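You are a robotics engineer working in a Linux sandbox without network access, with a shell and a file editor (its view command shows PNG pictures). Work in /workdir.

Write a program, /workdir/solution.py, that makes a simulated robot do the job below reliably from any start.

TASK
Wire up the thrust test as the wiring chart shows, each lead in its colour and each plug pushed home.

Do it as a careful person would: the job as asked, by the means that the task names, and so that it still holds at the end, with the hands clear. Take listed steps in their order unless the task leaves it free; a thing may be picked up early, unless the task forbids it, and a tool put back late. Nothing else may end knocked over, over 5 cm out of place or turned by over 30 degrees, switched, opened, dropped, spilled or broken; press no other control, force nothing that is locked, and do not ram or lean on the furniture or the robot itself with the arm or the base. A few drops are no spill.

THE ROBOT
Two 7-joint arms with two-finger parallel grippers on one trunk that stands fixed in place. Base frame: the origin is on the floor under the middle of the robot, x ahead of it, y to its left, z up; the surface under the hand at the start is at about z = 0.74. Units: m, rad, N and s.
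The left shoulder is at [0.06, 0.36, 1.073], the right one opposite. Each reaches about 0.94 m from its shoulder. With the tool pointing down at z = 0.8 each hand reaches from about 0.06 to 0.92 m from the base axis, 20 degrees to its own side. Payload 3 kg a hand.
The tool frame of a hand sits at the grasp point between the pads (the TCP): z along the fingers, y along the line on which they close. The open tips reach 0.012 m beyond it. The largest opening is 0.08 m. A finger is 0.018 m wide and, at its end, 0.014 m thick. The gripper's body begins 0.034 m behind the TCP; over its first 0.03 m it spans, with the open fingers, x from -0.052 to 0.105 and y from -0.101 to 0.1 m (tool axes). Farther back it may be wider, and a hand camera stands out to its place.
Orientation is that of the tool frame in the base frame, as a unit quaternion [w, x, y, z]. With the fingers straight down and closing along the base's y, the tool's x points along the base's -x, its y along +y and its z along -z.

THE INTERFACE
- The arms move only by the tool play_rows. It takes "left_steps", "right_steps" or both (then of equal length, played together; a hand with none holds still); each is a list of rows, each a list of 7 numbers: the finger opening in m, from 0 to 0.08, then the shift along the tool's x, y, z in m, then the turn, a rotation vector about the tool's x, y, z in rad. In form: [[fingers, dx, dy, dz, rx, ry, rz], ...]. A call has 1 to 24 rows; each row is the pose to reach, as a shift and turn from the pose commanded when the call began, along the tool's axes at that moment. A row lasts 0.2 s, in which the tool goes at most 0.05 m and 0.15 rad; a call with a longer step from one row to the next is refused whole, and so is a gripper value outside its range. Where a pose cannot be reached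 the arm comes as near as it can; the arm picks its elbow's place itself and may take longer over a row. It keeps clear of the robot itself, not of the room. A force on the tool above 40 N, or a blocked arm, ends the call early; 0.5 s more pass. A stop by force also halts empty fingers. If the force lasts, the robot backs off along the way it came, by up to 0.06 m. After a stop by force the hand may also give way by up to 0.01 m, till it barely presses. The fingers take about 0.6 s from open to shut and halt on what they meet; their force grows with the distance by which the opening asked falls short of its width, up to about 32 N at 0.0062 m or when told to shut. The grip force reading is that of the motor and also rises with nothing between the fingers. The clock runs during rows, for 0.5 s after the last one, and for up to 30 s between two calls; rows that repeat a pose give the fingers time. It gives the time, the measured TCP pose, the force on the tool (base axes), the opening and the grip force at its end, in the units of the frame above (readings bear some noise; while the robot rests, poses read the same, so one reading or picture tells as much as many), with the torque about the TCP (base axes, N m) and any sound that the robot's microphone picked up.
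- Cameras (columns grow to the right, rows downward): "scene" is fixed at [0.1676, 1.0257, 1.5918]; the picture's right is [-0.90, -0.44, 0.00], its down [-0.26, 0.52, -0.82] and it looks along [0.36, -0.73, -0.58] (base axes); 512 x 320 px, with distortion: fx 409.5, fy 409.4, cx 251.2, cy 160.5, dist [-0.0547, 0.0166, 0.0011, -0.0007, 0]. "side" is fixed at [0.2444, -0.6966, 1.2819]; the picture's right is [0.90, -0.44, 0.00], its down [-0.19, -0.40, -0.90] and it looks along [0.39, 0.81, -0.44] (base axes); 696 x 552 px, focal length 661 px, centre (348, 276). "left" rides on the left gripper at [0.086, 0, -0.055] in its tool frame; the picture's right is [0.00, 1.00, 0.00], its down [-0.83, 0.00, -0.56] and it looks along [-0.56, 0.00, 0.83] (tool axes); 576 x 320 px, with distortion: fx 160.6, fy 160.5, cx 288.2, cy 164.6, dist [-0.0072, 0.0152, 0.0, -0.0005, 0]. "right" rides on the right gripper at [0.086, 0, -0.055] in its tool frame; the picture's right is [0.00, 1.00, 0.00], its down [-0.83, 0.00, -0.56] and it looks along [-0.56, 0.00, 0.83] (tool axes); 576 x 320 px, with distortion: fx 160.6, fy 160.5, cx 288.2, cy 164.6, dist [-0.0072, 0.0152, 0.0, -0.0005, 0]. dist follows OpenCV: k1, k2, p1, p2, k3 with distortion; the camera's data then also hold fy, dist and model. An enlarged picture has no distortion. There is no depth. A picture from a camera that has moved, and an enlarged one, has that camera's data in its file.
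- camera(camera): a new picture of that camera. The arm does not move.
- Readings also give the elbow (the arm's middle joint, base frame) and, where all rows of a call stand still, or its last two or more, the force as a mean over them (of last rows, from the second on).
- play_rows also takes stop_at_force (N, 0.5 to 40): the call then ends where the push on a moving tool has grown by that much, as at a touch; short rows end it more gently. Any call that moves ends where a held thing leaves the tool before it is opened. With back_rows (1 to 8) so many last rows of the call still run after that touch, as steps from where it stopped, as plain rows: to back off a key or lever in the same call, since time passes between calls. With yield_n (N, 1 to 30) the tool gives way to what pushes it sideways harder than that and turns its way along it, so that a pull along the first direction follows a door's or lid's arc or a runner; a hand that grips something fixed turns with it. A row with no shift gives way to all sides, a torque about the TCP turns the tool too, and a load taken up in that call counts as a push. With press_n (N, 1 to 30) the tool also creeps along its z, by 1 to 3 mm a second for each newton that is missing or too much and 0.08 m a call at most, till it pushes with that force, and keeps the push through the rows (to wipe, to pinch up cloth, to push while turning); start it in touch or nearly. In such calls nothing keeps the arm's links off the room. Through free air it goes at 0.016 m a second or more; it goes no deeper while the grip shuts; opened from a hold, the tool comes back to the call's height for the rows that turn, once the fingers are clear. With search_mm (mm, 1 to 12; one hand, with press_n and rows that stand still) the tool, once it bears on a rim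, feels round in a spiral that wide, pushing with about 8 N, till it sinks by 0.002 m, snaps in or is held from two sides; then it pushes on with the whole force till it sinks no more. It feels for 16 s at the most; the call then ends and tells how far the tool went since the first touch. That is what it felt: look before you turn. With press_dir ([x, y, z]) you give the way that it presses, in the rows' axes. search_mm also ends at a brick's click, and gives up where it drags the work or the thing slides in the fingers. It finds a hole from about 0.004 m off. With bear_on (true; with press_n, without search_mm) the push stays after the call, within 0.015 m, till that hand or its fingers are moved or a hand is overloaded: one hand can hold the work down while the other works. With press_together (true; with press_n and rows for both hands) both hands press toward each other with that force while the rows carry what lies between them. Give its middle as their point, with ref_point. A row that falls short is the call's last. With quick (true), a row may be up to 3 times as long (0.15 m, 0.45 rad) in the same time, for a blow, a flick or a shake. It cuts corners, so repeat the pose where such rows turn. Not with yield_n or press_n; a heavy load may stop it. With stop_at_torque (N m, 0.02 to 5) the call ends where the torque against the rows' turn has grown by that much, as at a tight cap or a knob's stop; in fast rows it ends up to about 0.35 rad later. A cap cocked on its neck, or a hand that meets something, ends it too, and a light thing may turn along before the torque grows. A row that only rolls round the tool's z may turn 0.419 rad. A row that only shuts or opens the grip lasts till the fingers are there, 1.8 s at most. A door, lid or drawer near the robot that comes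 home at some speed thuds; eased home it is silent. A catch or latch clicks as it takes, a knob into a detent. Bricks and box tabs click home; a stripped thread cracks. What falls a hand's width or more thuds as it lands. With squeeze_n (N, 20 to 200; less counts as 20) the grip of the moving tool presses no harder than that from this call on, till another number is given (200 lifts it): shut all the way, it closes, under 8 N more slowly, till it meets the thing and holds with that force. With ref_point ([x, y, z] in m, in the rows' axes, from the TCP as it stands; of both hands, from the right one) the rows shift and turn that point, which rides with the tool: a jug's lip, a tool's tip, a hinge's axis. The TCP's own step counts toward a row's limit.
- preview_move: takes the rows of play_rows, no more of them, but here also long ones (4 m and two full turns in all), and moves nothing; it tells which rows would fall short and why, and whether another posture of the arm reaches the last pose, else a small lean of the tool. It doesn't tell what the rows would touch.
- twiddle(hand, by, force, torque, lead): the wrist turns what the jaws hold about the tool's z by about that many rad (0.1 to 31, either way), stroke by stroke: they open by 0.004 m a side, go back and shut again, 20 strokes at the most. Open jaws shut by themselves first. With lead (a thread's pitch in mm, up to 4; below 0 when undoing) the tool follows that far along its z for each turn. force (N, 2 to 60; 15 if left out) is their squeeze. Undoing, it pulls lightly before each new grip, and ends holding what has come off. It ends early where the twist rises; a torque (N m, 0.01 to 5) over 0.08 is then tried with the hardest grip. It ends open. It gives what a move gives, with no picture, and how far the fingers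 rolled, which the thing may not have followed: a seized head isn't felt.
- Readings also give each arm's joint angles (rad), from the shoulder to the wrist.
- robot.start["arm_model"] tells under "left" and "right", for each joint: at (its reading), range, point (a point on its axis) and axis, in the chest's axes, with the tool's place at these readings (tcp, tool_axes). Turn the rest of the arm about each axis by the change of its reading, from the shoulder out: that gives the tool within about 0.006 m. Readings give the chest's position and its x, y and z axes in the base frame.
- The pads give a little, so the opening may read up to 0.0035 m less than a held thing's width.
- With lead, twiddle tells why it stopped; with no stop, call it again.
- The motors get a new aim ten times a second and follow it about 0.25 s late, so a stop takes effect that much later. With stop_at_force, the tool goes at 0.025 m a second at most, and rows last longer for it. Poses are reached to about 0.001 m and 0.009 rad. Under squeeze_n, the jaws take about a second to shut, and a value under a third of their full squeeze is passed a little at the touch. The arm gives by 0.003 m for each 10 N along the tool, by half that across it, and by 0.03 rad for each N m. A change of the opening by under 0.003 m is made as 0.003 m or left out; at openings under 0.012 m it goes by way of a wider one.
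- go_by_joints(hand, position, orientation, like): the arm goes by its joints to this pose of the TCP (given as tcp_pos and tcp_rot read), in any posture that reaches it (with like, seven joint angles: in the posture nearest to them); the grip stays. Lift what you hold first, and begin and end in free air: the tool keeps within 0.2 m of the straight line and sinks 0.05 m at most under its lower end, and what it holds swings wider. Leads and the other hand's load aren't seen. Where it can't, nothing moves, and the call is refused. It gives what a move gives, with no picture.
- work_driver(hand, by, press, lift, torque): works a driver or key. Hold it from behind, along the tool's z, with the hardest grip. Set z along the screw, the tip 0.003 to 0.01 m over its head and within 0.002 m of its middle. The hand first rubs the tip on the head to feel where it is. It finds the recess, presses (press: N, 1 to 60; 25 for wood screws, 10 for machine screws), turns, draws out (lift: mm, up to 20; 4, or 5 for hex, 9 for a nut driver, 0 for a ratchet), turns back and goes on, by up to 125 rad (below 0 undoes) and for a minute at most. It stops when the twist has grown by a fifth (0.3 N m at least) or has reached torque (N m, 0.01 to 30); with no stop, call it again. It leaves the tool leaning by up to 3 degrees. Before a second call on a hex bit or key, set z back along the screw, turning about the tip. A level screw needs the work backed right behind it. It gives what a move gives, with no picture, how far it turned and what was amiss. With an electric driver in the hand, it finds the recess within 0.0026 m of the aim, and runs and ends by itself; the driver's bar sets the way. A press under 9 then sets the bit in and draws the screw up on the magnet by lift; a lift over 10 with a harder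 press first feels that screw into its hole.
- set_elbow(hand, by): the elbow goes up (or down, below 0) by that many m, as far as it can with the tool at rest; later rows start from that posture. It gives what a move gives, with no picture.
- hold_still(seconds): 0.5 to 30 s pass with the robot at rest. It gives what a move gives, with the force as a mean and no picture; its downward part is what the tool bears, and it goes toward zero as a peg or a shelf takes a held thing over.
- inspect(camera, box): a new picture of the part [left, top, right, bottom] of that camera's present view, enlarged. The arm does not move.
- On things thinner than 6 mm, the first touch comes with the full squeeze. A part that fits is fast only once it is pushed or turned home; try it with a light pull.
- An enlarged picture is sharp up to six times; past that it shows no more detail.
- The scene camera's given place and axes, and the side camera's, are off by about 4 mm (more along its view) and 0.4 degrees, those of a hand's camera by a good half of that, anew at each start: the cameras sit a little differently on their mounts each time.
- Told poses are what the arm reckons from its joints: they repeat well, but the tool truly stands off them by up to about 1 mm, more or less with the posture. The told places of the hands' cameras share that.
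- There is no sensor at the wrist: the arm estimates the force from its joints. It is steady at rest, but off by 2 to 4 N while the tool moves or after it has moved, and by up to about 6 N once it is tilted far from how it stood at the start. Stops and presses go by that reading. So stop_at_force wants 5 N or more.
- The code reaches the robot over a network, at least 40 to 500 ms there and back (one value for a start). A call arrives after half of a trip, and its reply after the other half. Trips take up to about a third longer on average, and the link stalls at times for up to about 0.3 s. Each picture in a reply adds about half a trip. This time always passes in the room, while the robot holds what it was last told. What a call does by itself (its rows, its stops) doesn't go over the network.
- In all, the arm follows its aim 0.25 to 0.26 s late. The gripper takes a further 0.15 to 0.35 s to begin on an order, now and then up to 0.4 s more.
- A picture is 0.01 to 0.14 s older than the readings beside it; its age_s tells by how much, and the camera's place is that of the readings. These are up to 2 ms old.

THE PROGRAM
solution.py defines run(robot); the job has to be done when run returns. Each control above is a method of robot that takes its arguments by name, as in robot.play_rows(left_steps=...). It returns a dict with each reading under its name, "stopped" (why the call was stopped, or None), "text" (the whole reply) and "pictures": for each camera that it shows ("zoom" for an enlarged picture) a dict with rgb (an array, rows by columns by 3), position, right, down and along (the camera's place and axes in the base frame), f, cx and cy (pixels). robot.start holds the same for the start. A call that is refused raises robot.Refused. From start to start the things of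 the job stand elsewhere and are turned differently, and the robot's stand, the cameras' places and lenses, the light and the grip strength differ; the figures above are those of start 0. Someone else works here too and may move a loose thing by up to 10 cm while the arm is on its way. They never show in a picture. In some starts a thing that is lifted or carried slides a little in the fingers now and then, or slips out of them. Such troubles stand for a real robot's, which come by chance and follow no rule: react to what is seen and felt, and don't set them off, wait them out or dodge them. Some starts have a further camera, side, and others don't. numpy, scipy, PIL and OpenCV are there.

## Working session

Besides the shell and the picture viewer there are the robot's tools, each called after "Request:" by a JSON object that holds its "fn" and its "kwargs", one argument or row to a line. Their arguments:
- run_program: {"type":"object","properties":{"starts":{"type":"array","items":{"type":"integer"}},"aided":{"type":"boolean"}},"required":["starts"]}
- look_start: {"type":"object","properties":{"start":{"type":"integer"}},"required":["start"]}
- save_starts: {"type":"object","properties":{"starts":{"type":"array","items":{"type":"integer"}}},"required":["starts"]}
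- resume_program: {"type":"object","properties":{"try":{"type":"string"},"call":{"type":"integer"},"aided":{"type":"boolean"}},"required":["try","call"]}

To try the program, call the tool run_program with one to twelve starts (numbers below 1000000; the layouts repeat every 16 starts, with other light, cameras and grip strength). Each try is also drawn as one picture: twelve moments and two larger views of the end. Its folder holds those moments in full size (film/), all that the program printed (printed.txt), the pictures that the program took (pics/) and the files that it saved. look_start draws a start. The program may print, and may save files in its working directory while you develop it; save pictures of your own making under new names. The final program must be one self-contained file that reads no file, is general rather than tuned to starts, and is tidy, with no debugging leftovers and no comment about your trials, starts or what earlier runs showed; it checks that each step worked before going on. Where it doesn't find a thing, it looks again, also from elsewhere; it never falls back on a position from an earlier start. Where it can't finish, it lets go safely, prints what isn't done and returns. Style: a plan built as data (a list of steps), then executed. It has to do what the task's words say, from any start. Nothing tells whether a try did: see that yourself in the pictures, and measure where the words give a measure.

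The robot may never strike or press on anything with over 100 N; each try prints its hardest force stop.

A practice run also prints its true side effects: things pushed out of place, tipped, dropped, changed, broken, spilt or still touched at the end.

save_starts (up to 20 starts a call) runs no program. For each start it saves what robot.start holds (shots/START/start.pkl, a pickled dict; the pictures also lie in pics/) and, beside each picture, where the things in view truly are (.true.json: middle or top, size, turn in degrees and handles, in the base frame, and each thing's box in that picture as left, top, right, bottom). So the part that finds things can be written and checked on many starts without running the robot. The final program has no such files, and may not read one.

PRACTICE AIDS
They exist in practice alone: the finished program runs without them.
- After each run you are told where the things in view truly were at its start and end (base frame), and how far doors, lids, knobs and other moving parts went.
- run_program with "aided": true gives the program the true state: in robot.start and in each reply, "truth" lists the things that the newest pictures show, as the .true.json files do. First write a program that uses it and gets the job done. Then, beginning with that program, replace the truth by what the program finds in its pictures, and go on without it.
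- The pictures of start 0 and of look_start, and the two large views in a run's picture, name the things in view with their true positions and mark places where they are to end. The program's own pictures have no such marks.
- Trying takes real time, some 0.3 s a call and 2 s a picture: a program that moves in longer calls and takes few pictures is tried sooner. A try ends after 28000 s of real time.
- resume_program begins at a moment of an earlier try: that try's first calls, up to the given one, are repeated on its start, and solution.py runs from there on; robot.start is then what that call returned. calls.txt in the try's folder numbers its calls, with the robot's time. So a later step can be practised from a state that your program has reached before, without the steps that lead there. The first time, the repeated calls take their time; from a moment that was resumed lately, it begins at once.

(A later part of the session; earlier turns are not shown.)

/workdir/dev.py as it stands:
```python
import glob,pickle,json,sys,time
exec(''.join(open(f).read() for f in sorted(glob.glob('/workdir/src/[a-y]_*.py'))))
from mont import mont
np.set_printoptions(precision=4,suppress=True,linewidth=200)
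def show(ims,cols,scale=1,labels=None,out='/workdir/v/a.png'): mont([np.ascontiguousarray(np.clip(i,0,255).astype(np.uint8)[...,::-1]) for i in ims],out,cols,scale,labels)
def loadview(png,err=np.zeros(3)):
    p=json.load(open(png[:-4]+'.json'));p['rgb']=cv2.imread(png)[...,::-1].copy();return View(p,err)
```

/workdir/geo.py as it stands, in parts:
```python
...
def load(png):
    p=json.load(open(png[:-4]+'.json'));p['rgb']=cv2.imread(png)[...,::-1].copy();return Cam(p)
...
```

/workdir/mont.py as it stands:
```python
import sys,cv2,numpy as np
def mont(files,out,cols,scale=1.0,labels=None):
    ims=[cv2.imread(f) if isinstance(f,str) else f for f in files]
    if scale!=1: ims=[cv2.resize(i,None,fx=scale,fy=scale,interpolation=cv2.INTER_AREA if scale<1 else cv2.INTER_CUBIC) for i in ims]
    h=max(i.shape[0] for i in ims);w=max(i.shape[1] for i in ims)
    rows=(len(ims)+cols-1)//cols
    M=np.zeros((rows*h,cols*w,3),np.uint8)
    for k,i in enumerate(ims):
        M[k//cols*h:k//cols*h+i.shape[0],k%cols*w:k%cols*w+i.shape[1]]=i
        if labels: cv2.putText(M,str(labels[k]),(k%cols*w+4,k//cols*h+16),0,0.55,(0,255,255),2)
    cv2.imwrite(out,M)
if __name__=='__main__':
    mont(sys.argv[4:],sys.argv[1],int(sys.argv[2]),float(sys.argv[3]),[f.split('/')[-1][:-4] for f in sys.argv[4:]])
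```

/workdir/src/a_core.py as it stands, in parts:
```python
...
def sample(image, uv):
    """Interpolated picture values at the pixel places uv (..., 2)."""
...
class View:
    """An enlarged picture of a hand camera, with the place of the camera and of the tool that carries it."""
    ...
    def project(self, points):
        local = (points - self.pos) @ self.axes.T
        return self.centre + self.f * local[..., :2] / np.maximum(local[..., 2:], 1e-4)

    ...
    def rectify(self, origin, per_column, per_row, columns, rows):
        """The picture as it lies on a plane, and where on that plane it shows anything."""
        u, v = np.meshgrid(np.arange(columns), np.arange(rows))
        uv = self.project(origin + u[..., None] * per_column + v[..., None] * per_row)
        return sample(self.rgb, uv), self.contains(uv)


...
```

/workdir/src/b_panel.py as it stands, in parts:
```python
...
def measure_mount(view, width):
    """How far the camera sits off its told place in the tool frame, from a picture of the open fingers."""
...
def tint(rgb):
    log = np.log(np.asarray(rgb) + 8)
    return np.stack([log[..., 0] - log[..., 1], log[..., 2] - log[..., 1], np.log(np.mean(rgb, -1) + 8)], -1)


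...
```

View /workdir/v/a.png

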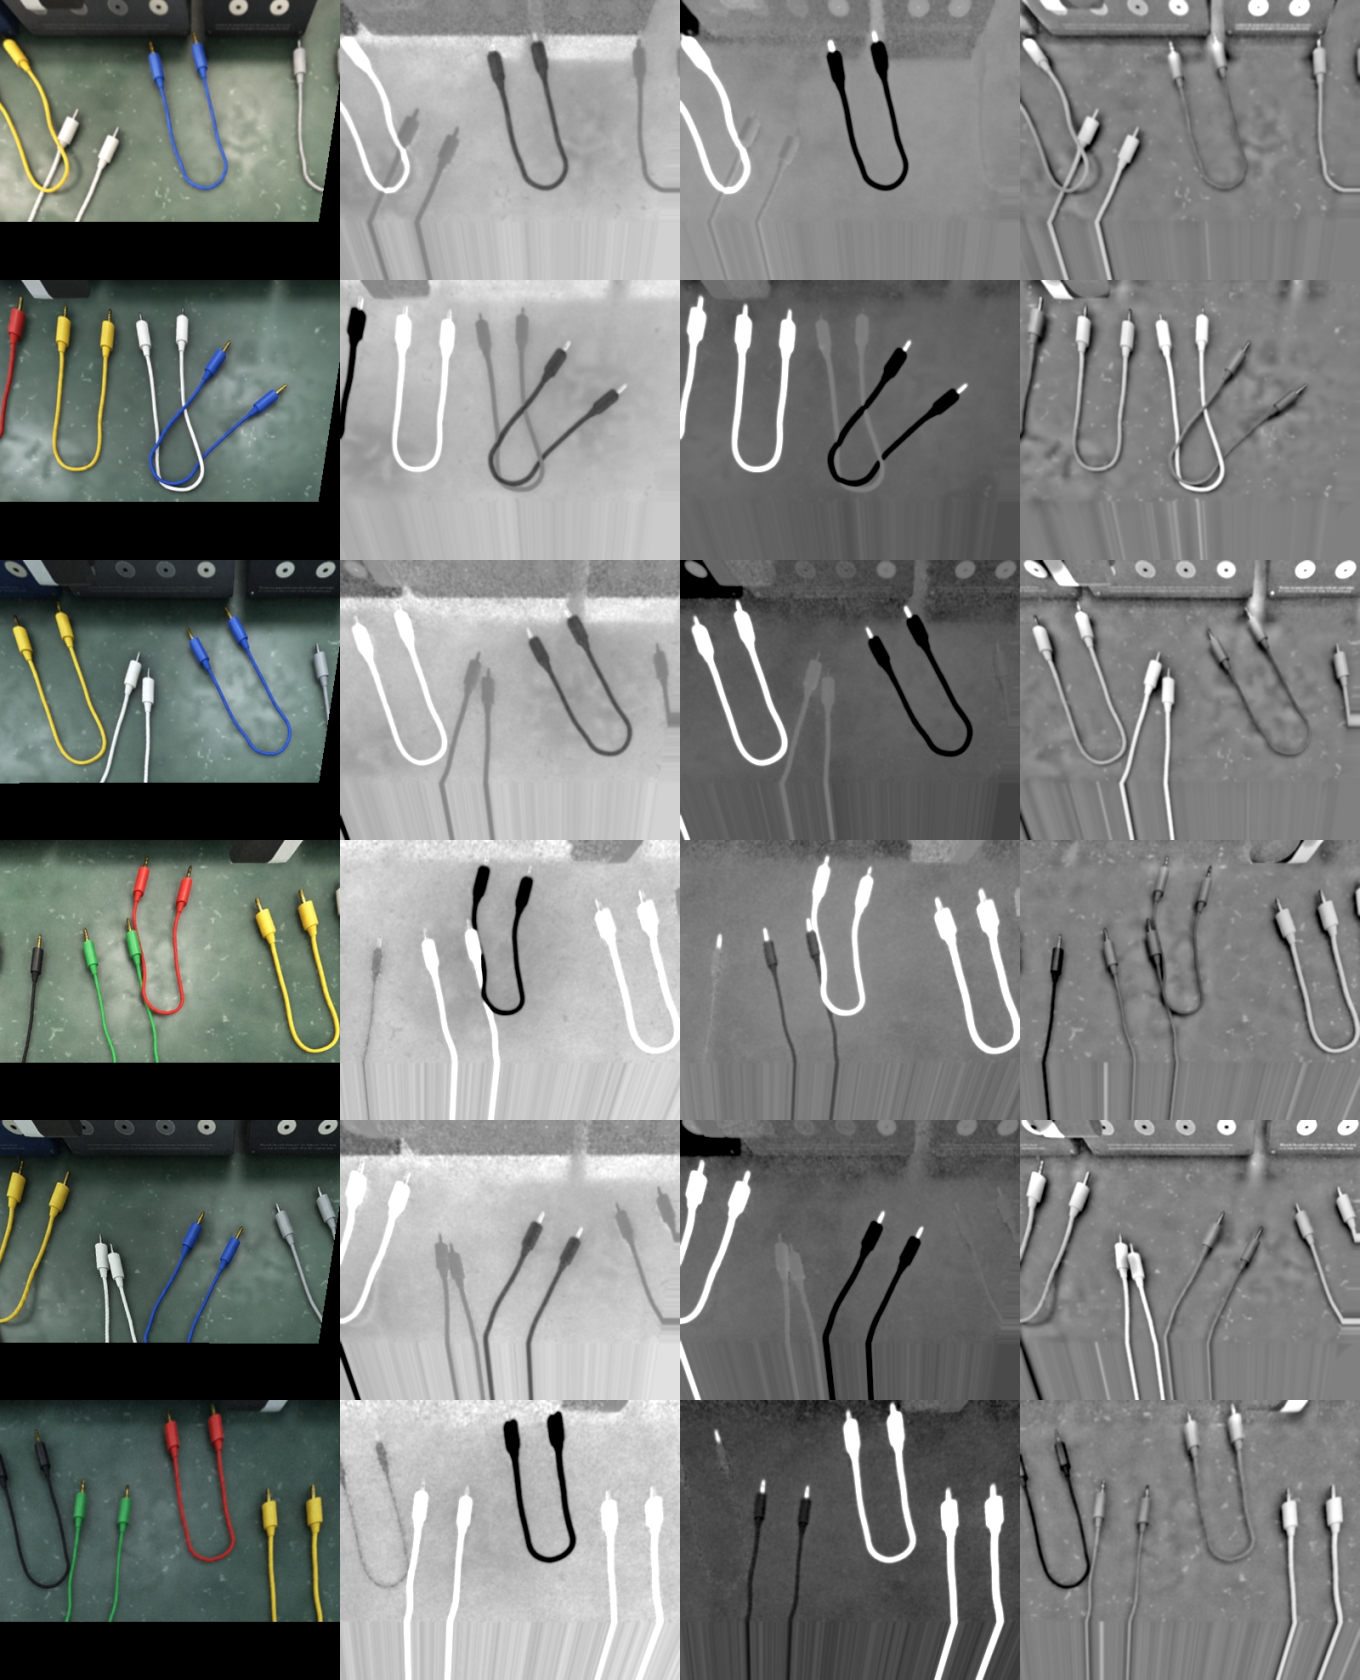

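```bash
cd /workdir; cat > t3.py <<'E'
from dev import *
for d in sorted(glob.glob('runs/007*')):
    log=pickle.load(open(d+'/log.pkl','rb'))
    for s,tag,w,p in log:
        v=View(p,np.zeros(3))
        if tag=='finger':
            e=measure_mount(v,w);v=View(p,e)
            pts=np.array([(0.0094,sg*(w/2+0.0116),z) for sg in(1,-1) for z in np.linspace(-0.005,0.005,9)])@v.tool_rot.T+v.tool_pos
            ft=tint(sample(v.rgb,v.project(pts)).mean(0));print(d[9:],s,'finger',ft.round(2));n=0
        if tag!='table':continue
        n+=1
        if n!=(3 if s=='left' else 3) and not(s=='right' and n==4):continue
        rgb,ok=v.rectify(np.array([0.76,v.pos[1]+0.35,0.7465]),-Y*.001,-X*.001,700,230)
        t=tint(cv2.GaussianBlur(rgb,(0,0),0.8));tb=np.median(t[ok],0)
        bg=np.stack([ndimage.median_filter(t[::4,::4,c],13) for c in range(3)],-1);bg=cv2.resize(bg,t.shape[1::-1])
        e=t-bg;fg=((np.hypot(e[...,0],e[...,1])>0.09)|(e[...,2]<-0.5))&ok
        fg=ndimage.binary_erosion(fg,np.ones((7,7)));lab,k=ndimage.label(fg);out=[]
        for i in range(1,k+1):
            m=lab==i
            if 70<m.sum()<450:
                q=np.median(t[m],0);out.append((np.argwhere(m)[:,1].mean(),'(%.2f %.2f|%.2f %.2f)'%(q[0]-ft[0],q[1]-ft[1],q[2]-tb[2],np.median(e[m][:,2]))))
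        print('    T(%.2f %.2f)'%tuple(tb[:2]-ft[:2]),' '.join(o[1] for o in sorted(out)[::2]))
E
python3 t3.py
```

```text
start1 left finger [ 0.02 -0.04  5.34]
    T(-0.12 -0.11) (-0.69 -0.52|0.12 0.08) (0.95 -0.10|0.08 -0.01) (-0.02 0.03|0.70 0.80)
start1 right finger [ 0.01 -0.04  5.29]
    T(-0.13 -0.10) (-0.34 0.59|0.01 0.34) (0.01 0.02|0.55 0.59)
    T(-0.08 -0.09) (0.10 -0.88|0.30 0.37) (-0.01 0.02|0.61 0.67) (-0.34 0.58|-0.06 0.34)
start100 left finger [ 0.02 -0.04  5.31]
    T(-0.14 -0.09) (0.02 0.01|-0.78 -0.73) (-0.74 -0.54|0.11 0.07) (1.00 -0.08|0.03 -0.10) (0.03 -0.03|0.65 0.86)
start100 right finger [-0.04  0.01  5.18]
    T(-0.13 -0.08) (0.17 -0.92|0.40 0.61) (-0.14 0.30|-0.07 -0.03) (0.03 -0.01|0.83 0.94) (-0.42 0.69|0.07 -0.16) (-0.00 0.03|0.39 0.45)
    T(-0.10 -0.07) (-0.84 -0.59|-0.28 -0.36) (-0.16 0.29|-0.13 -0.02) (0.03 -0.01|0.75 0.95) (-0.43 0.69|-0.02 -0.17)
start105 left finger [-0.06  0.    5.17]
    T(-0.13 -0.09) (0.02 0.01|-0.77 -0.78) (-0.73 -0.53|0.15 0.11)
start105 right finger [-0.08  0.01  5.02]
    T(-0.13 -0.07) (0.05 -0.00|0.84 0.90) (-0.34 0.63|0.16 0.04) (-0.25 -0.11|-0.97 -0.20) (0.01 0.03|0.49 0.47)
    T(-0.09 -0.06) (0.17 -0.89|0.37 0.70) (0.05 -0.00|0.74 0.80) (-0.37 0.65|0.05 0.17)
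start21 left finger [-0.   -0.03  5.25]
    T(-0.13 -0.10) (0.01 -0.00|-0.91 -0.87) (-0.71 -0.52|0.07 0.01)
start21 right finger [-0.05 -0.01  5.23]
    T(-0.13 -0.08) (0.03 0.00|0.67 0.82) (-0.21 0.44|-0.02 -0.00) (-0.41 0.63|0.03 -0.13)
    T(-0.10 -0.07) (0.10 -0.85|0.28 0.45) (0.05 0.01|0.55 0.80) (-0.21 0.35|-0.10 0.00) (-0.42 0.63|-0.02 -0.12)
start42 left finger [-0.02 -0.02  5.3 ]
    T(-0.15 -0.10) (0.03 0.01|-0.63 -0.71) (-0.75 -0.56|0.29 0.24) (0.45 -0.85|0.17 0.22) (0.02 -0.02|0.83 0.88) (0.02 -0.02|0.95 1.03)
start42 right finger [-0.07 -0.01  5.13]
    T(-0.16 -0.08) (-0.43 0.71|0.08 0.06) (0.01 0.03|0.67 0.50)
    T(-0.12 -0.07) (-0.43 0.72|0.03 0.06) (0.01 0.03|0.64 0.51)
start63 left finger [-0.09  0.03  5.16]
    T(-0.14 -0.08) (0.03 0.02|-0.56 -0.50) (-0.76 -0.55|0.16 0.21)
start63 right finger [-0.07  0.01  5.  ]
    T(-0.15 -0.07) (0.05 -0.02|0.85 1.09) (-0.31 0.60|0.10 0.09) (-0.31 0.63|0.04 -0.13) (-0.00 0.04|0.53 0.61)
    T(-0.11 -0.05) (0.05 -0.02|0.80 1.08) (-0.29 0.59|0.04 0.07) (-0.30 0.62|0.01 -0.12) (0.00 0.04|0.50 0.63)
```

```bash
cd /workdir; ls; ls src runs; cat src/a_core.py
```

```text
__pycache__
ba.py
ba2.py
base.py
build.sh
dev.py
exp1.py
fing.py
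geo.py
last.sh
mont.py
pics
runs
shots
solution.py
src
start0
t1.py
t2.py
t3.py
v
runs:
002_start0
003_start0
004_start0
005_start0
005_start16
006_start0
007_start1
007_start100
007_start105
007_start21
007_start42
007_start63

src:
a_core.py
b_panel.py
"""Wires up the thrust test: reads the chart, then plugs in every lead with the hands' cameras as guide."""
from dataclasses import dataclass

import cv2
import numpy as np
from scipy import ndimage
from scipy.optimize import least_squares, linear_sum_assignment
from scipy.spatial.transform import Rotation

X, Y, Z = np.eye(3)
TABLE = 0.74

# The hand camera in the tool frame: its place, and its right, down and along axes as rows.
CAMERA_AT = np.array([0.086, 0.0, -0.055])
CAMERA_AXES = Rotation.from_matrix([[0, 1, 0], [-0.8271, 0, -0.5621], [-0.5621, 0, 0.8271]]).as_matrix()
OPEN = 0.08


class Setback(Exception):
    """A step did not work; it may be tried again."""


def unit(v):
    return np.asarray(v, float) / max(np.linalg.norm(v), 1e-12)


def wrap(degrees):
    return (degrees + 180) % 360 - 180


def heading(v):
    return float(np.degrees(np.arctan2(v[1], v[0])))


def direction(yaw, rise=0.0):
    a, b = np.radians(yaw), np.radians(rise)
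    return np.array([np.cos(a) * np.cos(b), np.sin(a) * np.cos(b), np.sin(b)])


def attitude(yaw, lean):
    """Tool axes with the fingers leaning `lean` degrees from straight down toward `yaw`, the camera behind."""
    return Rotation.from_euler("ZY", [yaw, -lean], degrees=True).as_matrix() @ np.diag([-1.0, 1.0, -1.0])


def sample(image, uv):
    """Interpolated picture values at the pixel places uv (..., 2)."""
    uv = np.asarray(uv, np.float32)
    flat = uv.reshape(-1, 2)
    padded = np.zeros((-(-len(flat) // 1024) * 1024, 2), np.float32)
    padded[:len(flat)] = flat
    out = cv2.remap(image, padded.reshape(-1, 1024, 2), None, cv2.INTER_LINEAR, borderMode=cv2.BORDER_REPLICATE)
    return out.reshape(-1, *image.shape[2:])[:len(flat)].reshape(uv.shape[:-1] + image.shape[2:])


class View:
    """An enlarged picture of a hand camera, with the place of the camera and of the tool that carries it."""

    def __init__(self, picture, mount_error):
        self.rgb = np.asarray(picture["rgb"], np.float32)
        self.axes = Rotation.from_matrix([picture["right"], picture["down"], picture["along"]]).as_matrix()
        self.f = picture["f"]
        self.centre = np.array([picture["cx"], picture["cy"]])
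        self.size = np.array(self.rgb.shape[1::-1])
        self.tool_rot = self.axes.T @ CAMERA_AXES
        self.tool_pos = np.asarray(picture["position"]) - self.tool_rot @ CAMERA_AT
        self.pos = self.tool_pos + self.tool_rot @ (CAMERA_AT + mount_error)

    def project(self, points):
        local = (points - self.pos) @ self.axes.T
        return self.centre + self.f * local[..., :2] / np.maximum(local[..., 2:], 1e-4)

    def contains(self, uv, margin=1.0):
        return np.all((uv >= margin) & (uv <= self.size - 1 - margin), axis=-1)

    def ray(self, uv):
        xy = (np.asarray(uv) - self.centre) / self.f
        return np.concatenate([xy, np.ones(xy.shape[:-1] + (1,))], -1) @ self.axes

    def on_plane(self, uv, point, normal):
        ray = self.ray(uv)
        return self.pos + ray * (((point - self.pos) @ normal) / (ray @ normal))[..., None]

    def rectify(self, origin, per_column, per_row, columns, rows):
        """The picture as it lies on a plane, and where on that plane it shows anything."""
        u, v = np.meshgrid(np.arange(columns), np.arange(rows))
        uv = self.project(origin + u[..., None] * per_column + v[..., None] * per_row)
        return sample(self.rgb, uv), self.contains(uv)


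class Hand:
    """One arm, moved to poses given in the base frame."""

    def __init__(self, robot, side):
        self.robot, self.side = robot, side
        self.sign = 1 if side == "left" else -1
        self.lens = robot.start["pictures"][side]
        self.home_joints = list(robot.start[side + "_joint angles"])
        self.mount_error = np.zeros(3)
        self.opening = OPEN
        self.read(robot.start)
        self.pos, self.rot = self.told_pos, self.told_rot

    def read(self, reply):
        w, x, y, z = reply[self.side + "_tcp_rot"]
        self.told_rot = Rotation.from_quat([x, y, z, w]).as_matrix()
        self.told_pos = np.array(reply[self.side + "_tcp_pos"])
        self.force = np.array(reply[self.side + "_ft_force"])
        self.width = reply[self.side + "_grip_width"]
        self.stopped = reply["stopped"]
        self.heard = str(reply.get("heard") or "")

    def rows(self, poses):
        return [[float(v) for v in (self.opening, *self.rot.T @ (pos - self.pos),
                                    *Rotation.from_matrix(self.rot.T @ rot).as_rotvec())] for pos, rot in poses]

    def play(self, poses, **options):
        """Plays the poses as rows. True if the hand got to the last one."""
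        heard = ""
        for first in range(0, len(poses), 18):
            part = poses[first:first + 18]
            self.read(self.robot.play_rows(**{self.side + "_steps": self.rows(part)}, **options))
            heard = self.heard = heard + self.heard
            self.pos, self.rot = part[-1]
            off = Rotation.from_matrix(self.rot.T @ self.told_rot).magnitude()
            if self.stopped or np.linalg.norm(self.told_pos - self.pos) > 0.004 or off > 0.03:
                self.pos, self.rot = self.told_pos, self.told_rot
                return False
        return True

    def path(self, waypoints, step):
        """Poses along straight lines through the waypoints (place, attitude or None)."""
        poses, pos, rot = [], self.pos, self.rot
        for to_pos, to_rot in waypoints:
            to_pos, to_rot = np.asarray(to_pos, float), rot if to_rot is None else to_rot
            yaw, to_yaw = (wrap(heading(r[:, 1]) - 90 + 60 * self.sign) - 60 * self.sign for r in (rot, to_rot))
            spin = Rotation.from_euler("z", to_yaw - yaw, degrees=True)
            rest = Rotation.from_matrix((spin.as_matrix() @ rot).T @ to_rot).as_rotvec()
            angle = np.radians(abs(to_yaw - yaw)) + np.linalg.norm(rest)
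            count = int(max(1, np.ceil(np.linalg.norm(to_pos - pos) / step), np.ceil(angle / 0.14)))
            for share in np.arange(1, count + 1) / count:
                turn = Rotation.from_euler("z", (to_yaw - yaw) * share, degrees=True).as_matrix()
                poses.append((pos + (to_pos - pos) * share,
                              turn @ rot @ Rotation.from_rotvec(rest * share).as_matrix()))
            pos, rot = to_pos, to_rot
        return poses

    def go(self, *waypoints, step=0.045, **options):
        return self.play(self.path(waypoints, step), **options)

    def shift(self, by, **options):
        return self.go((self.pos + by, None), **options)

    def set_fingers(self, opening):
        self.opening = opening
        self.play([(self.pos, self.rot)] * 5)

    def look(self, point, zoom):
        """An enlarged picture around a point. It also tells where the tool stands."""
        local = CAMERA_AXES @ (self.rot.T @ (np.asarray(point) - self.pos) - CAMERA_AT - self.mount_error)
        size = np.array(self.lens["rgb"].shape[1::-1])
        middle = self.lens["f"] * local[:2] / max(local[2], 1e-3) + [self.lens["cx"], self.lens["cy"]]
        half = size / zoom / 2
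        middle = np.clip(middle, half, size - half)
        box = [int(round(v)) for v in (*(middle - half), *(middle + half))]
        view = View(self.robot.inspect(camera=self.side, box=box)["pictures"]["zoom"], self.mount_error)
        self.pos, self.rot = view.tool_pos, view.tool_rot
        return view
```

```bash
cd /workdir; cat src/b_panel.py; cat dev.py; cat exp1.py; cat build.sh; cat mont.py
```

```text
# ---------------------------------------------------------------- the camera's mount

# The seam between a dark pad and its light finger in the tool frame, y counted from the pad's face.
PAD_SEAM = np.array([(0.0094, 0.0092, 0.0071), (0.0094, 0.0092, -0.0068),
                     (0.0094, 0.0078, -0.0068), (-0.0086, 0.0078, -0.0068)])


def peak_offsets(profiles, offsets):
    """For each row of profiles: the offset of its highest value, between the samples, and that value."""
    best = np.clip(np.argmax(profiles, 1), 1, profiles.shape[1] - 2)
    a, b, c = (profiles[np.arange(len(best)), best + k] for k in (-1, 0, 1))
    between = np.clip((a - c) / np.minimum(2 * (a - 2 * b + c), -1e-9), -1, 1)
    return offsets[best] + between * (offsets[1] - offsets[0]), b


def measure_mount(view, width):
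    """How far the camera sits off its told place in the tool frame, from a picture of the open fingers."""
    grey = cv2.GaussianBlur(view.rgb.mean(2), (0, 0), 1.0)
    points, normals = [], []
    for sign in (1, -1):
        seam = (PAD_SEAM + Y * width / 2) * [1, sign, 1] @ view.tool_rot.T + view.tool_pos
        for a, b, shares in zip(seam, seam[1:], (np.linspace(0.1, 0.85, 14), [0.5], np.linspace(0.12, 0.85, 14))):
            du, dv = unit(view.project(b) - view.project(a))
            points += [a + (b - a) * share for share in shares]
            normals += [np.array([dv, -du]) * sign] * len(shares)
    points, normals = np.array(points), np.array(normals)

    def seen(error):
        return view.project(points - (error @ view.tool_rot.T)[..., None, :])

    grid = np.mgrid[-12:13, -8:9, -10:11].reshape(3, -1).T * 0.001
    uv = seen(grid)
    contrast = np.log((sample(grey, uv + 3 * normals) + 10) / (sample(grey, uv - 3 * normals) + 10))
    error = grid[np.argmax(np.minimum(contrast, 1.0).mean(1))]
    offsets = np.arange(-5, 5.1, 0.5)
    for _ in range(3):
        uv = seen(error)
        profiles = sample(grey, uv[:, None] + offsets[:, None] * normals[:, None])
        edges = uv + peak_offsets(np.gradient(profiles, axis=1), offsets)[0][:, None] * normals
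        fit = least_squares(lambda e: np.sum((seen(e) - edges) * normals, 1), error,
                            x_scale=1e-3, loss="soft_l1", f_scale=0.4)
        error = fit.x
    if np.mean(np.abs(fit.fun) < 1.0) < 0.8:
        raise Setback("the fingers' seams were not seen clearly")
    return error


# ---------------------------------------------------------------- the sockets

# Each instrument with its sockets from left to right, and the way from the first socket of all to its first.
INSTRUMENTS = [("supply", ["+", "-"], 0.0), ("controller", ["+", "-", "U", "V", "W", "SIG"], 0.124),
               ("stand", ["U", "V", "W", "LOAD"], 0.412), ("console", ["SIG", "LOAD"], 0.626)]
SOCKET_PITCH = 0.043
SOCKET_HEIGHT = 0.04
RING_RADIUS = 0.01
SOCKETS = [f"{name} {label}" for name, labels, _ in INSTRUMENTS for label in labels]
SOCKET_WAY = np.array([way + k * SOCKET_PITCH for _, labels, way in INSTRUMENTS for k in range(len(labels))])


def ring_likeness(grey, radius):
    """How well the edges around each pixel follow a circle of that radius."""
    grey = cv2.GaussianBlur(grey, (0, 0), 0.8)
    gx, gy = cv2.Sobel(grey, -1, 1, 0) / 8, cv2.Sobel(grey, -1, 0, 1) / 8
    power = gx * gx + gy * gy + 4
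    reach = int(radius * 1.3) + 1
    v, u = np.mgrid[-reach:reach + 1, -reach:reach + 1]
    band = np.exp(-((np.hypot(u, v) - radius) / (0.09 * radius)) ** 2)
    turn = 2 * np.arctan2(v, u)
    return (cv2.filter2D((gx * gx - gy * gy) / power, -1, np.float32(band * np.cos(turn)))
            + cv2.filter2D(2 * gx * gy / power, -1, np.float32(band * np.sin(turn)))) / band.sum()


def find_socket_row(views):
    """The rough places of all sockets and the heading in which a plug goes in, from views of the whole row."""
    xs, top, res, columns = np.arange(0.62, 0.94, 0.004), 0.7, 0.001, 1300
    likeness = np.zeros((len(xs), columns))
    for view in views:
        for k, x in enumerate(xs):
            rgb, shown = view.rectify(np.array([x, top, TABLE + SOCKET_HEIGHT + 16 * res]),
                                      -Y * res, -Z * res, columns, 33)
            found = ring_likeness(rgb.mean(2), RING_RADIUS / res) * shown.all(0)
            likeness[k] = np.maximum(likeness[k], found[15:18].max(0))
    likeness = ndimage.maximum_filter(likeness, (3, 9))
    way = SOCKET_WAY - SOCKET_WAY.mean()
    best = (0.0,)
    for yaw in np.arange(-12, 12.1, 0.5):
        rows = np.round(way * np.sin(np.radians(yaw)) / 0.004).astype(int)
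        cols = np.round(way * np.cos(np.radians(yaw)) / res).astype(int)
        total = sum(ndimage.shift(likeness, (-r, -c), order=0) for r, c in zip(rows, cols))
        total = ndimage.uniform_filter(total, (3, 9)) / len(way)
        k, column = np.unravel_index(np.argmax(total), total.shape)
        best = max(best, (total[k, column], yaw, xs[k], top - column * res))
    if best[0] < 0.36:
        raise Setback("the row of sockets was not found")
    _, yaw, x, y = best
    return np.array([x, y, TABLE + SOCKET_HEIGHT]) + way[:, None] * direction(yaw - 90), yaw


def find_ring(view, near, yaw, within=0.008):
    """The pixel at the middle of the socket ring that lies near a place, or None."""
    res, across = 0.0004, direction(yaw - 90)
    half = int((RING_RADIUS * 1.4 + within) / res)
    origin = near + (Z - across) * half * res
    rgb, shown = view.rectify(origin, across * res, -Z * res, 2 * half + 1, 2 * half + 1)
    grey = rgb.mean(2)
    edge = half - int(within / res)
    likeness = ring_likeness(grey, 0.96 * RING_RADIUS / res)[edge:-edge, edge:-edge]
    middle = np.array(np.unravel_index(np.argmax(likeness), likeness.shape)[::-1], float) + edge
    angles = np.linspace(0, 2 * np.pi, 72, endpoint=False)
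    spokes = np.stack([np.cos(angles), np.sin(angles)], 1)
    radii = RING_RADIUS / res + np.arange(-4, 4.1, 0.25)
    grey = cv2.GaussianBlur(grey, (0, 0), 0.8)
    for _ in range(2):
        uv = middle + spokes[:, None] * radii[:, None]
        rim, strength = peak_offsets(-np.gradient(sample(grey, uv), 0.25, axis=1), radii)
        fit = least_squares(lambda p: p[0] + spokes @ p[1:] - rim, [np.median(rim), 0, 0], loss="cauchy", f_scale=0.3)
        middle += fit.x[1:]
    good = (np.abs(fit.fun) < 0.7) & (strength > 2) & (sample(np.float32(shown), uv[:, -1]) > 0.99)
    if good.mean() < 0.7 or abs(fit.x[0] * res / RING_RADIUS - 1) > 0.1:
        return None
    return view.project(origin + (middle[0] * across - middle[1] * Z) * res)


def fit_instrument(sightings, rough, yaw):
    """The places of an instrument's sockets and their heading, from sightings (socket number, view, pixel)."""
    way = (np.arange(len(rough)) - (len(rough) - 1) / 2) * SOCKET_PITCH

    def places(p):
        return p[:3] + way[:, None] * direction(p[3] - 90)

    def misfit(p):
        errors = [(view.project(places(p)[k]) - uv) * np.linalg.norm(p[:3] - view.pos) / view.f / 0.0002
                  for k, view, uv in sightings]
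        return np.concatenate([*errors, [(p[3] - yaw) / 0.5]])

    if len({k for k, _, _ in sightings}) < 2 or len(sightings) < 3:
        raise Setback("too few sockets were seen")
    fit = least_squares(misfit, [*rough.mean(0), yaw], x_scale=[1e-3, 1e-3, 1e-3, 1], loss="soft_l1")
    if np.median(np.abs(fit.fun)) > 2.5:
        raise Setback("the sockets' pictures do not agree")
    return places(fit.x), fit.x[3]


# ---------------------------------------------------------------- the chart

# Logarithms of red over green and of blue over green, and of the brightness against white paper.
WIRE_TINTS = {"red": (1.45, 0.0, -0.95), "black": (0.0, 0.0, -1.9), "yellow": (0.2, -1.2, -0.35),
              "green": (-0.95, -0.65, -0.95), "blue": (-0.65, 0.75, -0.85), "white": (0.0, 0.0, -0.05),
              "grey": (0.0, 0.05, -0.5)}
COLOURS = list(WIRE_TINTS)


def tint(rgb):
    log = np.log(np.asarray(rgb) + 8)
    return np.stack([log[..., 0] - log[..., 1], log[..., 2] - log[..., 1], np.log(np.mean(rgb, -1) + 8)], -1)


def find_terminals(grey):
    """The chart's row of white terminal dots from left to right (the camera is upside down), and their radius."""
    least_light = cv2.GaussianBlur(grey, (0, 0), 0.7)
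    best = (0.0,)
    for radius in np.arange(3.5, 8.1, 0.5):
        v, u = np.mgrid[:grey.shape[0], :grey.shape[1]]
        pixels = np.stack([u, v], -1).astype(np.float32)

        def around(share, degrees):
            return np.array([sample(least_light, pixels + direction(a)[:2] * radius * share) for a in degrees])

        inside = np.minimum(around(0.65, range(0, 360, 45)).min(0), least_light)
        score = cv2.GaussianBlur(inside - around(1.4, range(-30, 211, 30)).max(0), (0, 0), 0.8)
        v, u = np.nonzero((score == ndimage.maximum_filter(score, 9)) & (score > 12))
        dots, weights = np.stack([u, v], 1).astype(float), score[v, u]
        for a in dots:
            for b in dots[dots[:, 0] > a[0] + 20 * radius]:
                along = unit(b - a)
                near = np.nonzero(np.abs((dots - a) @ [-along[1], along[0]]) < 2.0)[0]
                near = near[np.argsort(-weights[near])[:len(SOCKETS)]]
                if len(near) == len(SOCKETS) and weights[near].sum() > best[0]:
                    best = (weights[near].sum(), dots[near][np.argsort(-dots[near, 0])], radius)
    if not best[0]:
        raise Setback("the chart's terminals were not found")
    return best[1:]


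def read_chart(view):
    """For each colour, the numbers of the two sockets that the chart joins with it."""
    dots, _ = find_terminals(view.rgb.min(2))
    gaps = np.linalg.norm(np.diff(dots, axis=0), axis=1)
    pitch = np.median(gaps)
    between_instruments = np.diff(SOCKET_WAY) > 1.2 * SOCKET_PITCH
    if np.any((gaps > 1.3 * pitch) != between_instruments):
        raise Setback("the chart's terminals do not match the instruments")
    across = unit(dots[0] - dots[-1])
    down = np.array([across[1], -across[0]])
    stems = dots[:, None] + down * pitch * np.linspace(0.8, 1.25, 7)[:, None]
    paper = np.percentile(sample(view.rgb, stems + across * pitch / 2).reshape(-1, 3), 70, axis=0)
    strips = tint(np.median(sample(view.rgb, stems[:, :, None] + across * np.linspace(-0.8, 0.8, 5)[:, None]), (1, 2)))
    cost = np.linalg.norm((strips - tint(paper))[:, None] - np.repeat(list(WIRE_TINTS.values()), 2, 0), axis=2)
    terminals, wires = linear_sum_assignment(cost)
    chosen = cost[:, wires]
    swapped = chosen + chosen.T - np.diag(chosen)[:, None] - np.diag(chosen)
    if swapped[wires[:, None] // 2 != wires // 2].min() < 0.1:
        raise Setback("the chart's colours were not clear")
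    return {colour: tuple(int(t) for t in terminals[wires // 2 == k]) for k, colour in enumerate(COLOURS)}


import glob,pickle,json,sys,time
exec(''.join(open(f).read() for f in sorted(glob.glob('/workdir/src/[a-y]_*.py'))))
from mont import mont
np.set_printoptions(precision=4,suppress=True,linewidth=200)
def show(ims,cols,scale=1,labels=None,out='/workdir/v/a.png'): mont([np.ascontiguousarray(np.clip(i,0,255).astype(np.uint8)[...,::-1]) for i in ims],out,cols,scale,labels)
def loadview(png,err=np.zeros(3)):
    p=json.load(open(png[:-4]+'.json'));p['rgb']=cv2.imread(png)[...,::-1].copy();return View(p,err)
def run(robot):
    L,R=Hand(robot,'left'),Hand(robot,'right')
    import pickle
    log=[]
    def shot(h,P,k,tag):
        v=h.look(np.array(P,float),k);log.append((h.side,tag,h.width,dict(rgb=v.rgb.astype(np.uint8),position=v.pos,right=v.axes[0],down=v.axes[1],along=v.axes[2],f=v.f,cx=v.centre[0],cy=v.centre[1])))
    R.go(([0.40,-0.5,1.1],attitude(0,0)))
    for h in (L,R):
        s=h.sign
        h.go(([0.58,0.22*s+0.04,1.0],attitude(0,-10)))
        shot(h,h.pos,2.5,'finger')
        for x in (0.49,0.68):
            for dy in (-0.13,0.13): shot(h,[x,h.pos[1]+dy,0.74],2.5,'table')
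        h.go(([0.55,0.2*s+0.05,0.92],attitude(0,25)))
        for dy in (-0.11,0.11): shot(h,[0.79,h.pos[1]+dy,0.78],3,'panel')
        h.go(([0.62,0.05,1.2],attitude(0,45)))
        shot(h,[0.97,0.05,1.04],2.3,'chart')
        h.go(([0.40,0.5*s,1.1],attitude(0,0)))
    pickle.dump(log,open('log.pkl','wb'))
cd /workdir; cat src/[a-y]_*.py "$@" > solution.py; python3 -m py_compile solution.py
import sys,cv2,numpy as np
def mont(files,out,cols,scale=1.0,labels=None):
    ims=[cv2.imread(f) if isinstance(f,str) else f for f in files]
    if scale!=1: ims=[cv2.resize(i,None,fx=scale,fy=scale,interpolation=cv2.INTER_AREA if scale<1 else cv2.INTER_CUBIC) for i in ims]
    h=max(i.shape[0] for i in ims);w=max(i.shape[1] for i in ims)
    rows=(len(ims)+cols-1)//cols
    M=np.zeros((rows*h,cols*w,3),np.uint8)
    for k,i in enumerate(ims):
        M[k//cols*h:k//cols*h+i.shape[0],k%cols*w:k%cols*w+i.shape[1]]=i
        if labels: cv2.putText(M,str(labels[k]),(k%cols*w+4,k//cols*h+16),0,0.55,(0,255,255),2)
    cv2.imwrite(out,M)
if __name__=='__main__':
    mont(sys.argv[4:],sys.argv[1],int(sys.argv[2]),float(sys.argv[3]),[f.split('/')[-1][:-4] for f in sys.argv[4:]])
```

```bash
cd /workdir; ls shots/0 shots/0/pics; ls start0/pics; python3 - <<'E'
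import json
d=json.load(open('shots/3/pics/000_scene.true.json'))
print(type(d), d if not isinstance(d,(list,dict)) else '')
for t in (d if isinstance(d,list) else d.get('things',d)): print(t)
E
```

```text
shots/0:
pics
start.pkl

shots/0/pics:
000_left.json
000_left.png
000_left.true.json
000_right.json
000_right.png
000_right.true.json
000_scene.json
000_scene.png
000_scene.true.json
000_side.json
000_side.png
000_side.true.json
000_left.json
000_left.png
000_right.json
000_right.png
000_scene.json
000_scene.png
000_side.json
000_side.png
<class 'dict'> 
{'name': 'black lead', 'centre': [0.651, 0.309, 0.743], 'corners': [[0.724, 0.313, 0.746], [0.702, 0.36, 0.746], [0.597, 0.304, 0.742], [0.613, 0.272, 0.742]], 'top_z': 0.746, 'box': [171, 196, 209, 211]}
{'name': 'black plug', 'centre': [0.726, 0.371, 0.746], 'size': [0.013, 0.013, 0.056], 'yaw': -65.0, 'tilt': 90, 'foot_top_z': [0.74, 0.753], 'box': [195, 192, 205, 198]}
{'name': 'black plug', 'centre': [0.747, 0.324, 0.746], 'size': [0.013, 0.013, 0.056], 'yaw': -65.0, 'tilt': 90, 'foot_top_z': [0.74, 0.753], 'box': [208, 194, 218, 200]}
{'name': 'green lead', 'centre': [0.613, 0.226, 0.742], 'corners': [[0.695, 0.217, 0.746], [0.684, 0.268, 0.746], [0.549, 0.235, 0.742], [0.553, 0.201, 0.742]], 'top_z': 0.746, 'box': [166, 205, 216, 222]}
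{'name': 'green plug', 'centre': [0.71, 0.273, 0.746], 'size': [0.013, 0.013, 0.056], 'yaw': -78.0, 'tilt': 90, 'foot_top_z': [0.74, 0.753], 'box': [204, 200, 218, 206]}
{'name': 'green plug', 'centre': [0.72, 0.222, 0.746], 'size': [0.013, 0.013, 0.056], 'yaw': -78.0, 'tilt': 90, 'foot_top_z': [0.74, 0.753], 'box': [216, 204, 230, 210]}
{'name': 'red lead', 'centre': [0.671, 0.148, 0.743], 'corners': [[0.74, 0.125, 0.746], [0.737, 0.177, 0.746], [0.62, 0.163, 0.742], [0.624, 0.122, 0.742]], 'top_z': 0.746, 'box': [201, 209, 247, 224]}
{'name': 'red plug', 'centre': [0.763, 0.179, 0.746], 'size': [0.013, 0.013, 0.056], 'yaw': -87.0, 'tilt': 90, 'foot_top_z': [0.74, 0.753], 'box': [235, 205, 250, 211]}
{'name': 'red plug', 'centre': [0.766, 0.127, 0.746], 'size': [0.013, 0.013, 0.056], 'yaw': -87.0, 'tilt': 90, 'foot_top_z': [0.74, 0.753], 'box': [246, 209, 262, 215]}
{'name': 'yellow lead', 'centre': [0.654, 0.075, 0.742], 'corners': [[0.731, 0.066, 0.746], [0.609, 0.114, 0.742], [0.595, 0.08, 0.742], [0.708, 0.02, 0.746]], 'top_z': 0.746, 'box': [204, 220, 261, 233]}
{'name': 'yellow plug', 'centre': [0.754, 0.055, 0.746], 'size': [0.013, 0.013, 0.056], 'yaw': -116.0, 'tilt': 90, 'foot_top_z': [0.74, 0.753], 'box': [256, 217, 277, 223]}
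{'name': 'yellow plug', 'centre': [0.732, 0.008, 0.746], 'size': [0.013, 0.013, 0.056], 'yaw': -116.0, 'tilt': 90, 'foot_top_z': [0.74, 0.753], 'box': [260, 223, 282, 229]}
{'name': 'white lead', 'centre': [0.637, -0.067, 0.742], 'corners': [[0.727, -0.05, 0.746], [0.574, -0.037, 0.742], [0.566, -0.079, 0.742], [0.722, -0.102, 0.746]], 'top_z': 0.746, 'box': [226, 233, 298, 258]}
{'name': 'white plug', 'centre': [0.751, -0.052, 0.746], 'size': [0.013, 0.013, 0.052], 'yaw': -96.0, 'tilt': 90, 'foot_top_z': [0.74, 0.753], 'box': [283, 228, 301, 236]}
{'name': 'white plug', 'centre': [0.745, -0.104, 0.746], 'size': [0.013, 0.013, 0.052], 'yaw': -96.0, 'tilt': 90, 'foot_top_z': [0.74, 0.753], 'box': [297, 235, 316, 244]}
{'name': 'blue lead', 'centre': [0.639, -0.196, 0.743], 'corners': [[0.711, -0.204, 0.746], [0.698, -0.154, 0.746], [0.586, -0.192, 0.742], [0.593, -0.228, 0.742]], 'top_z': 0.746, 'box': [277, 251, 329, 283]}
```

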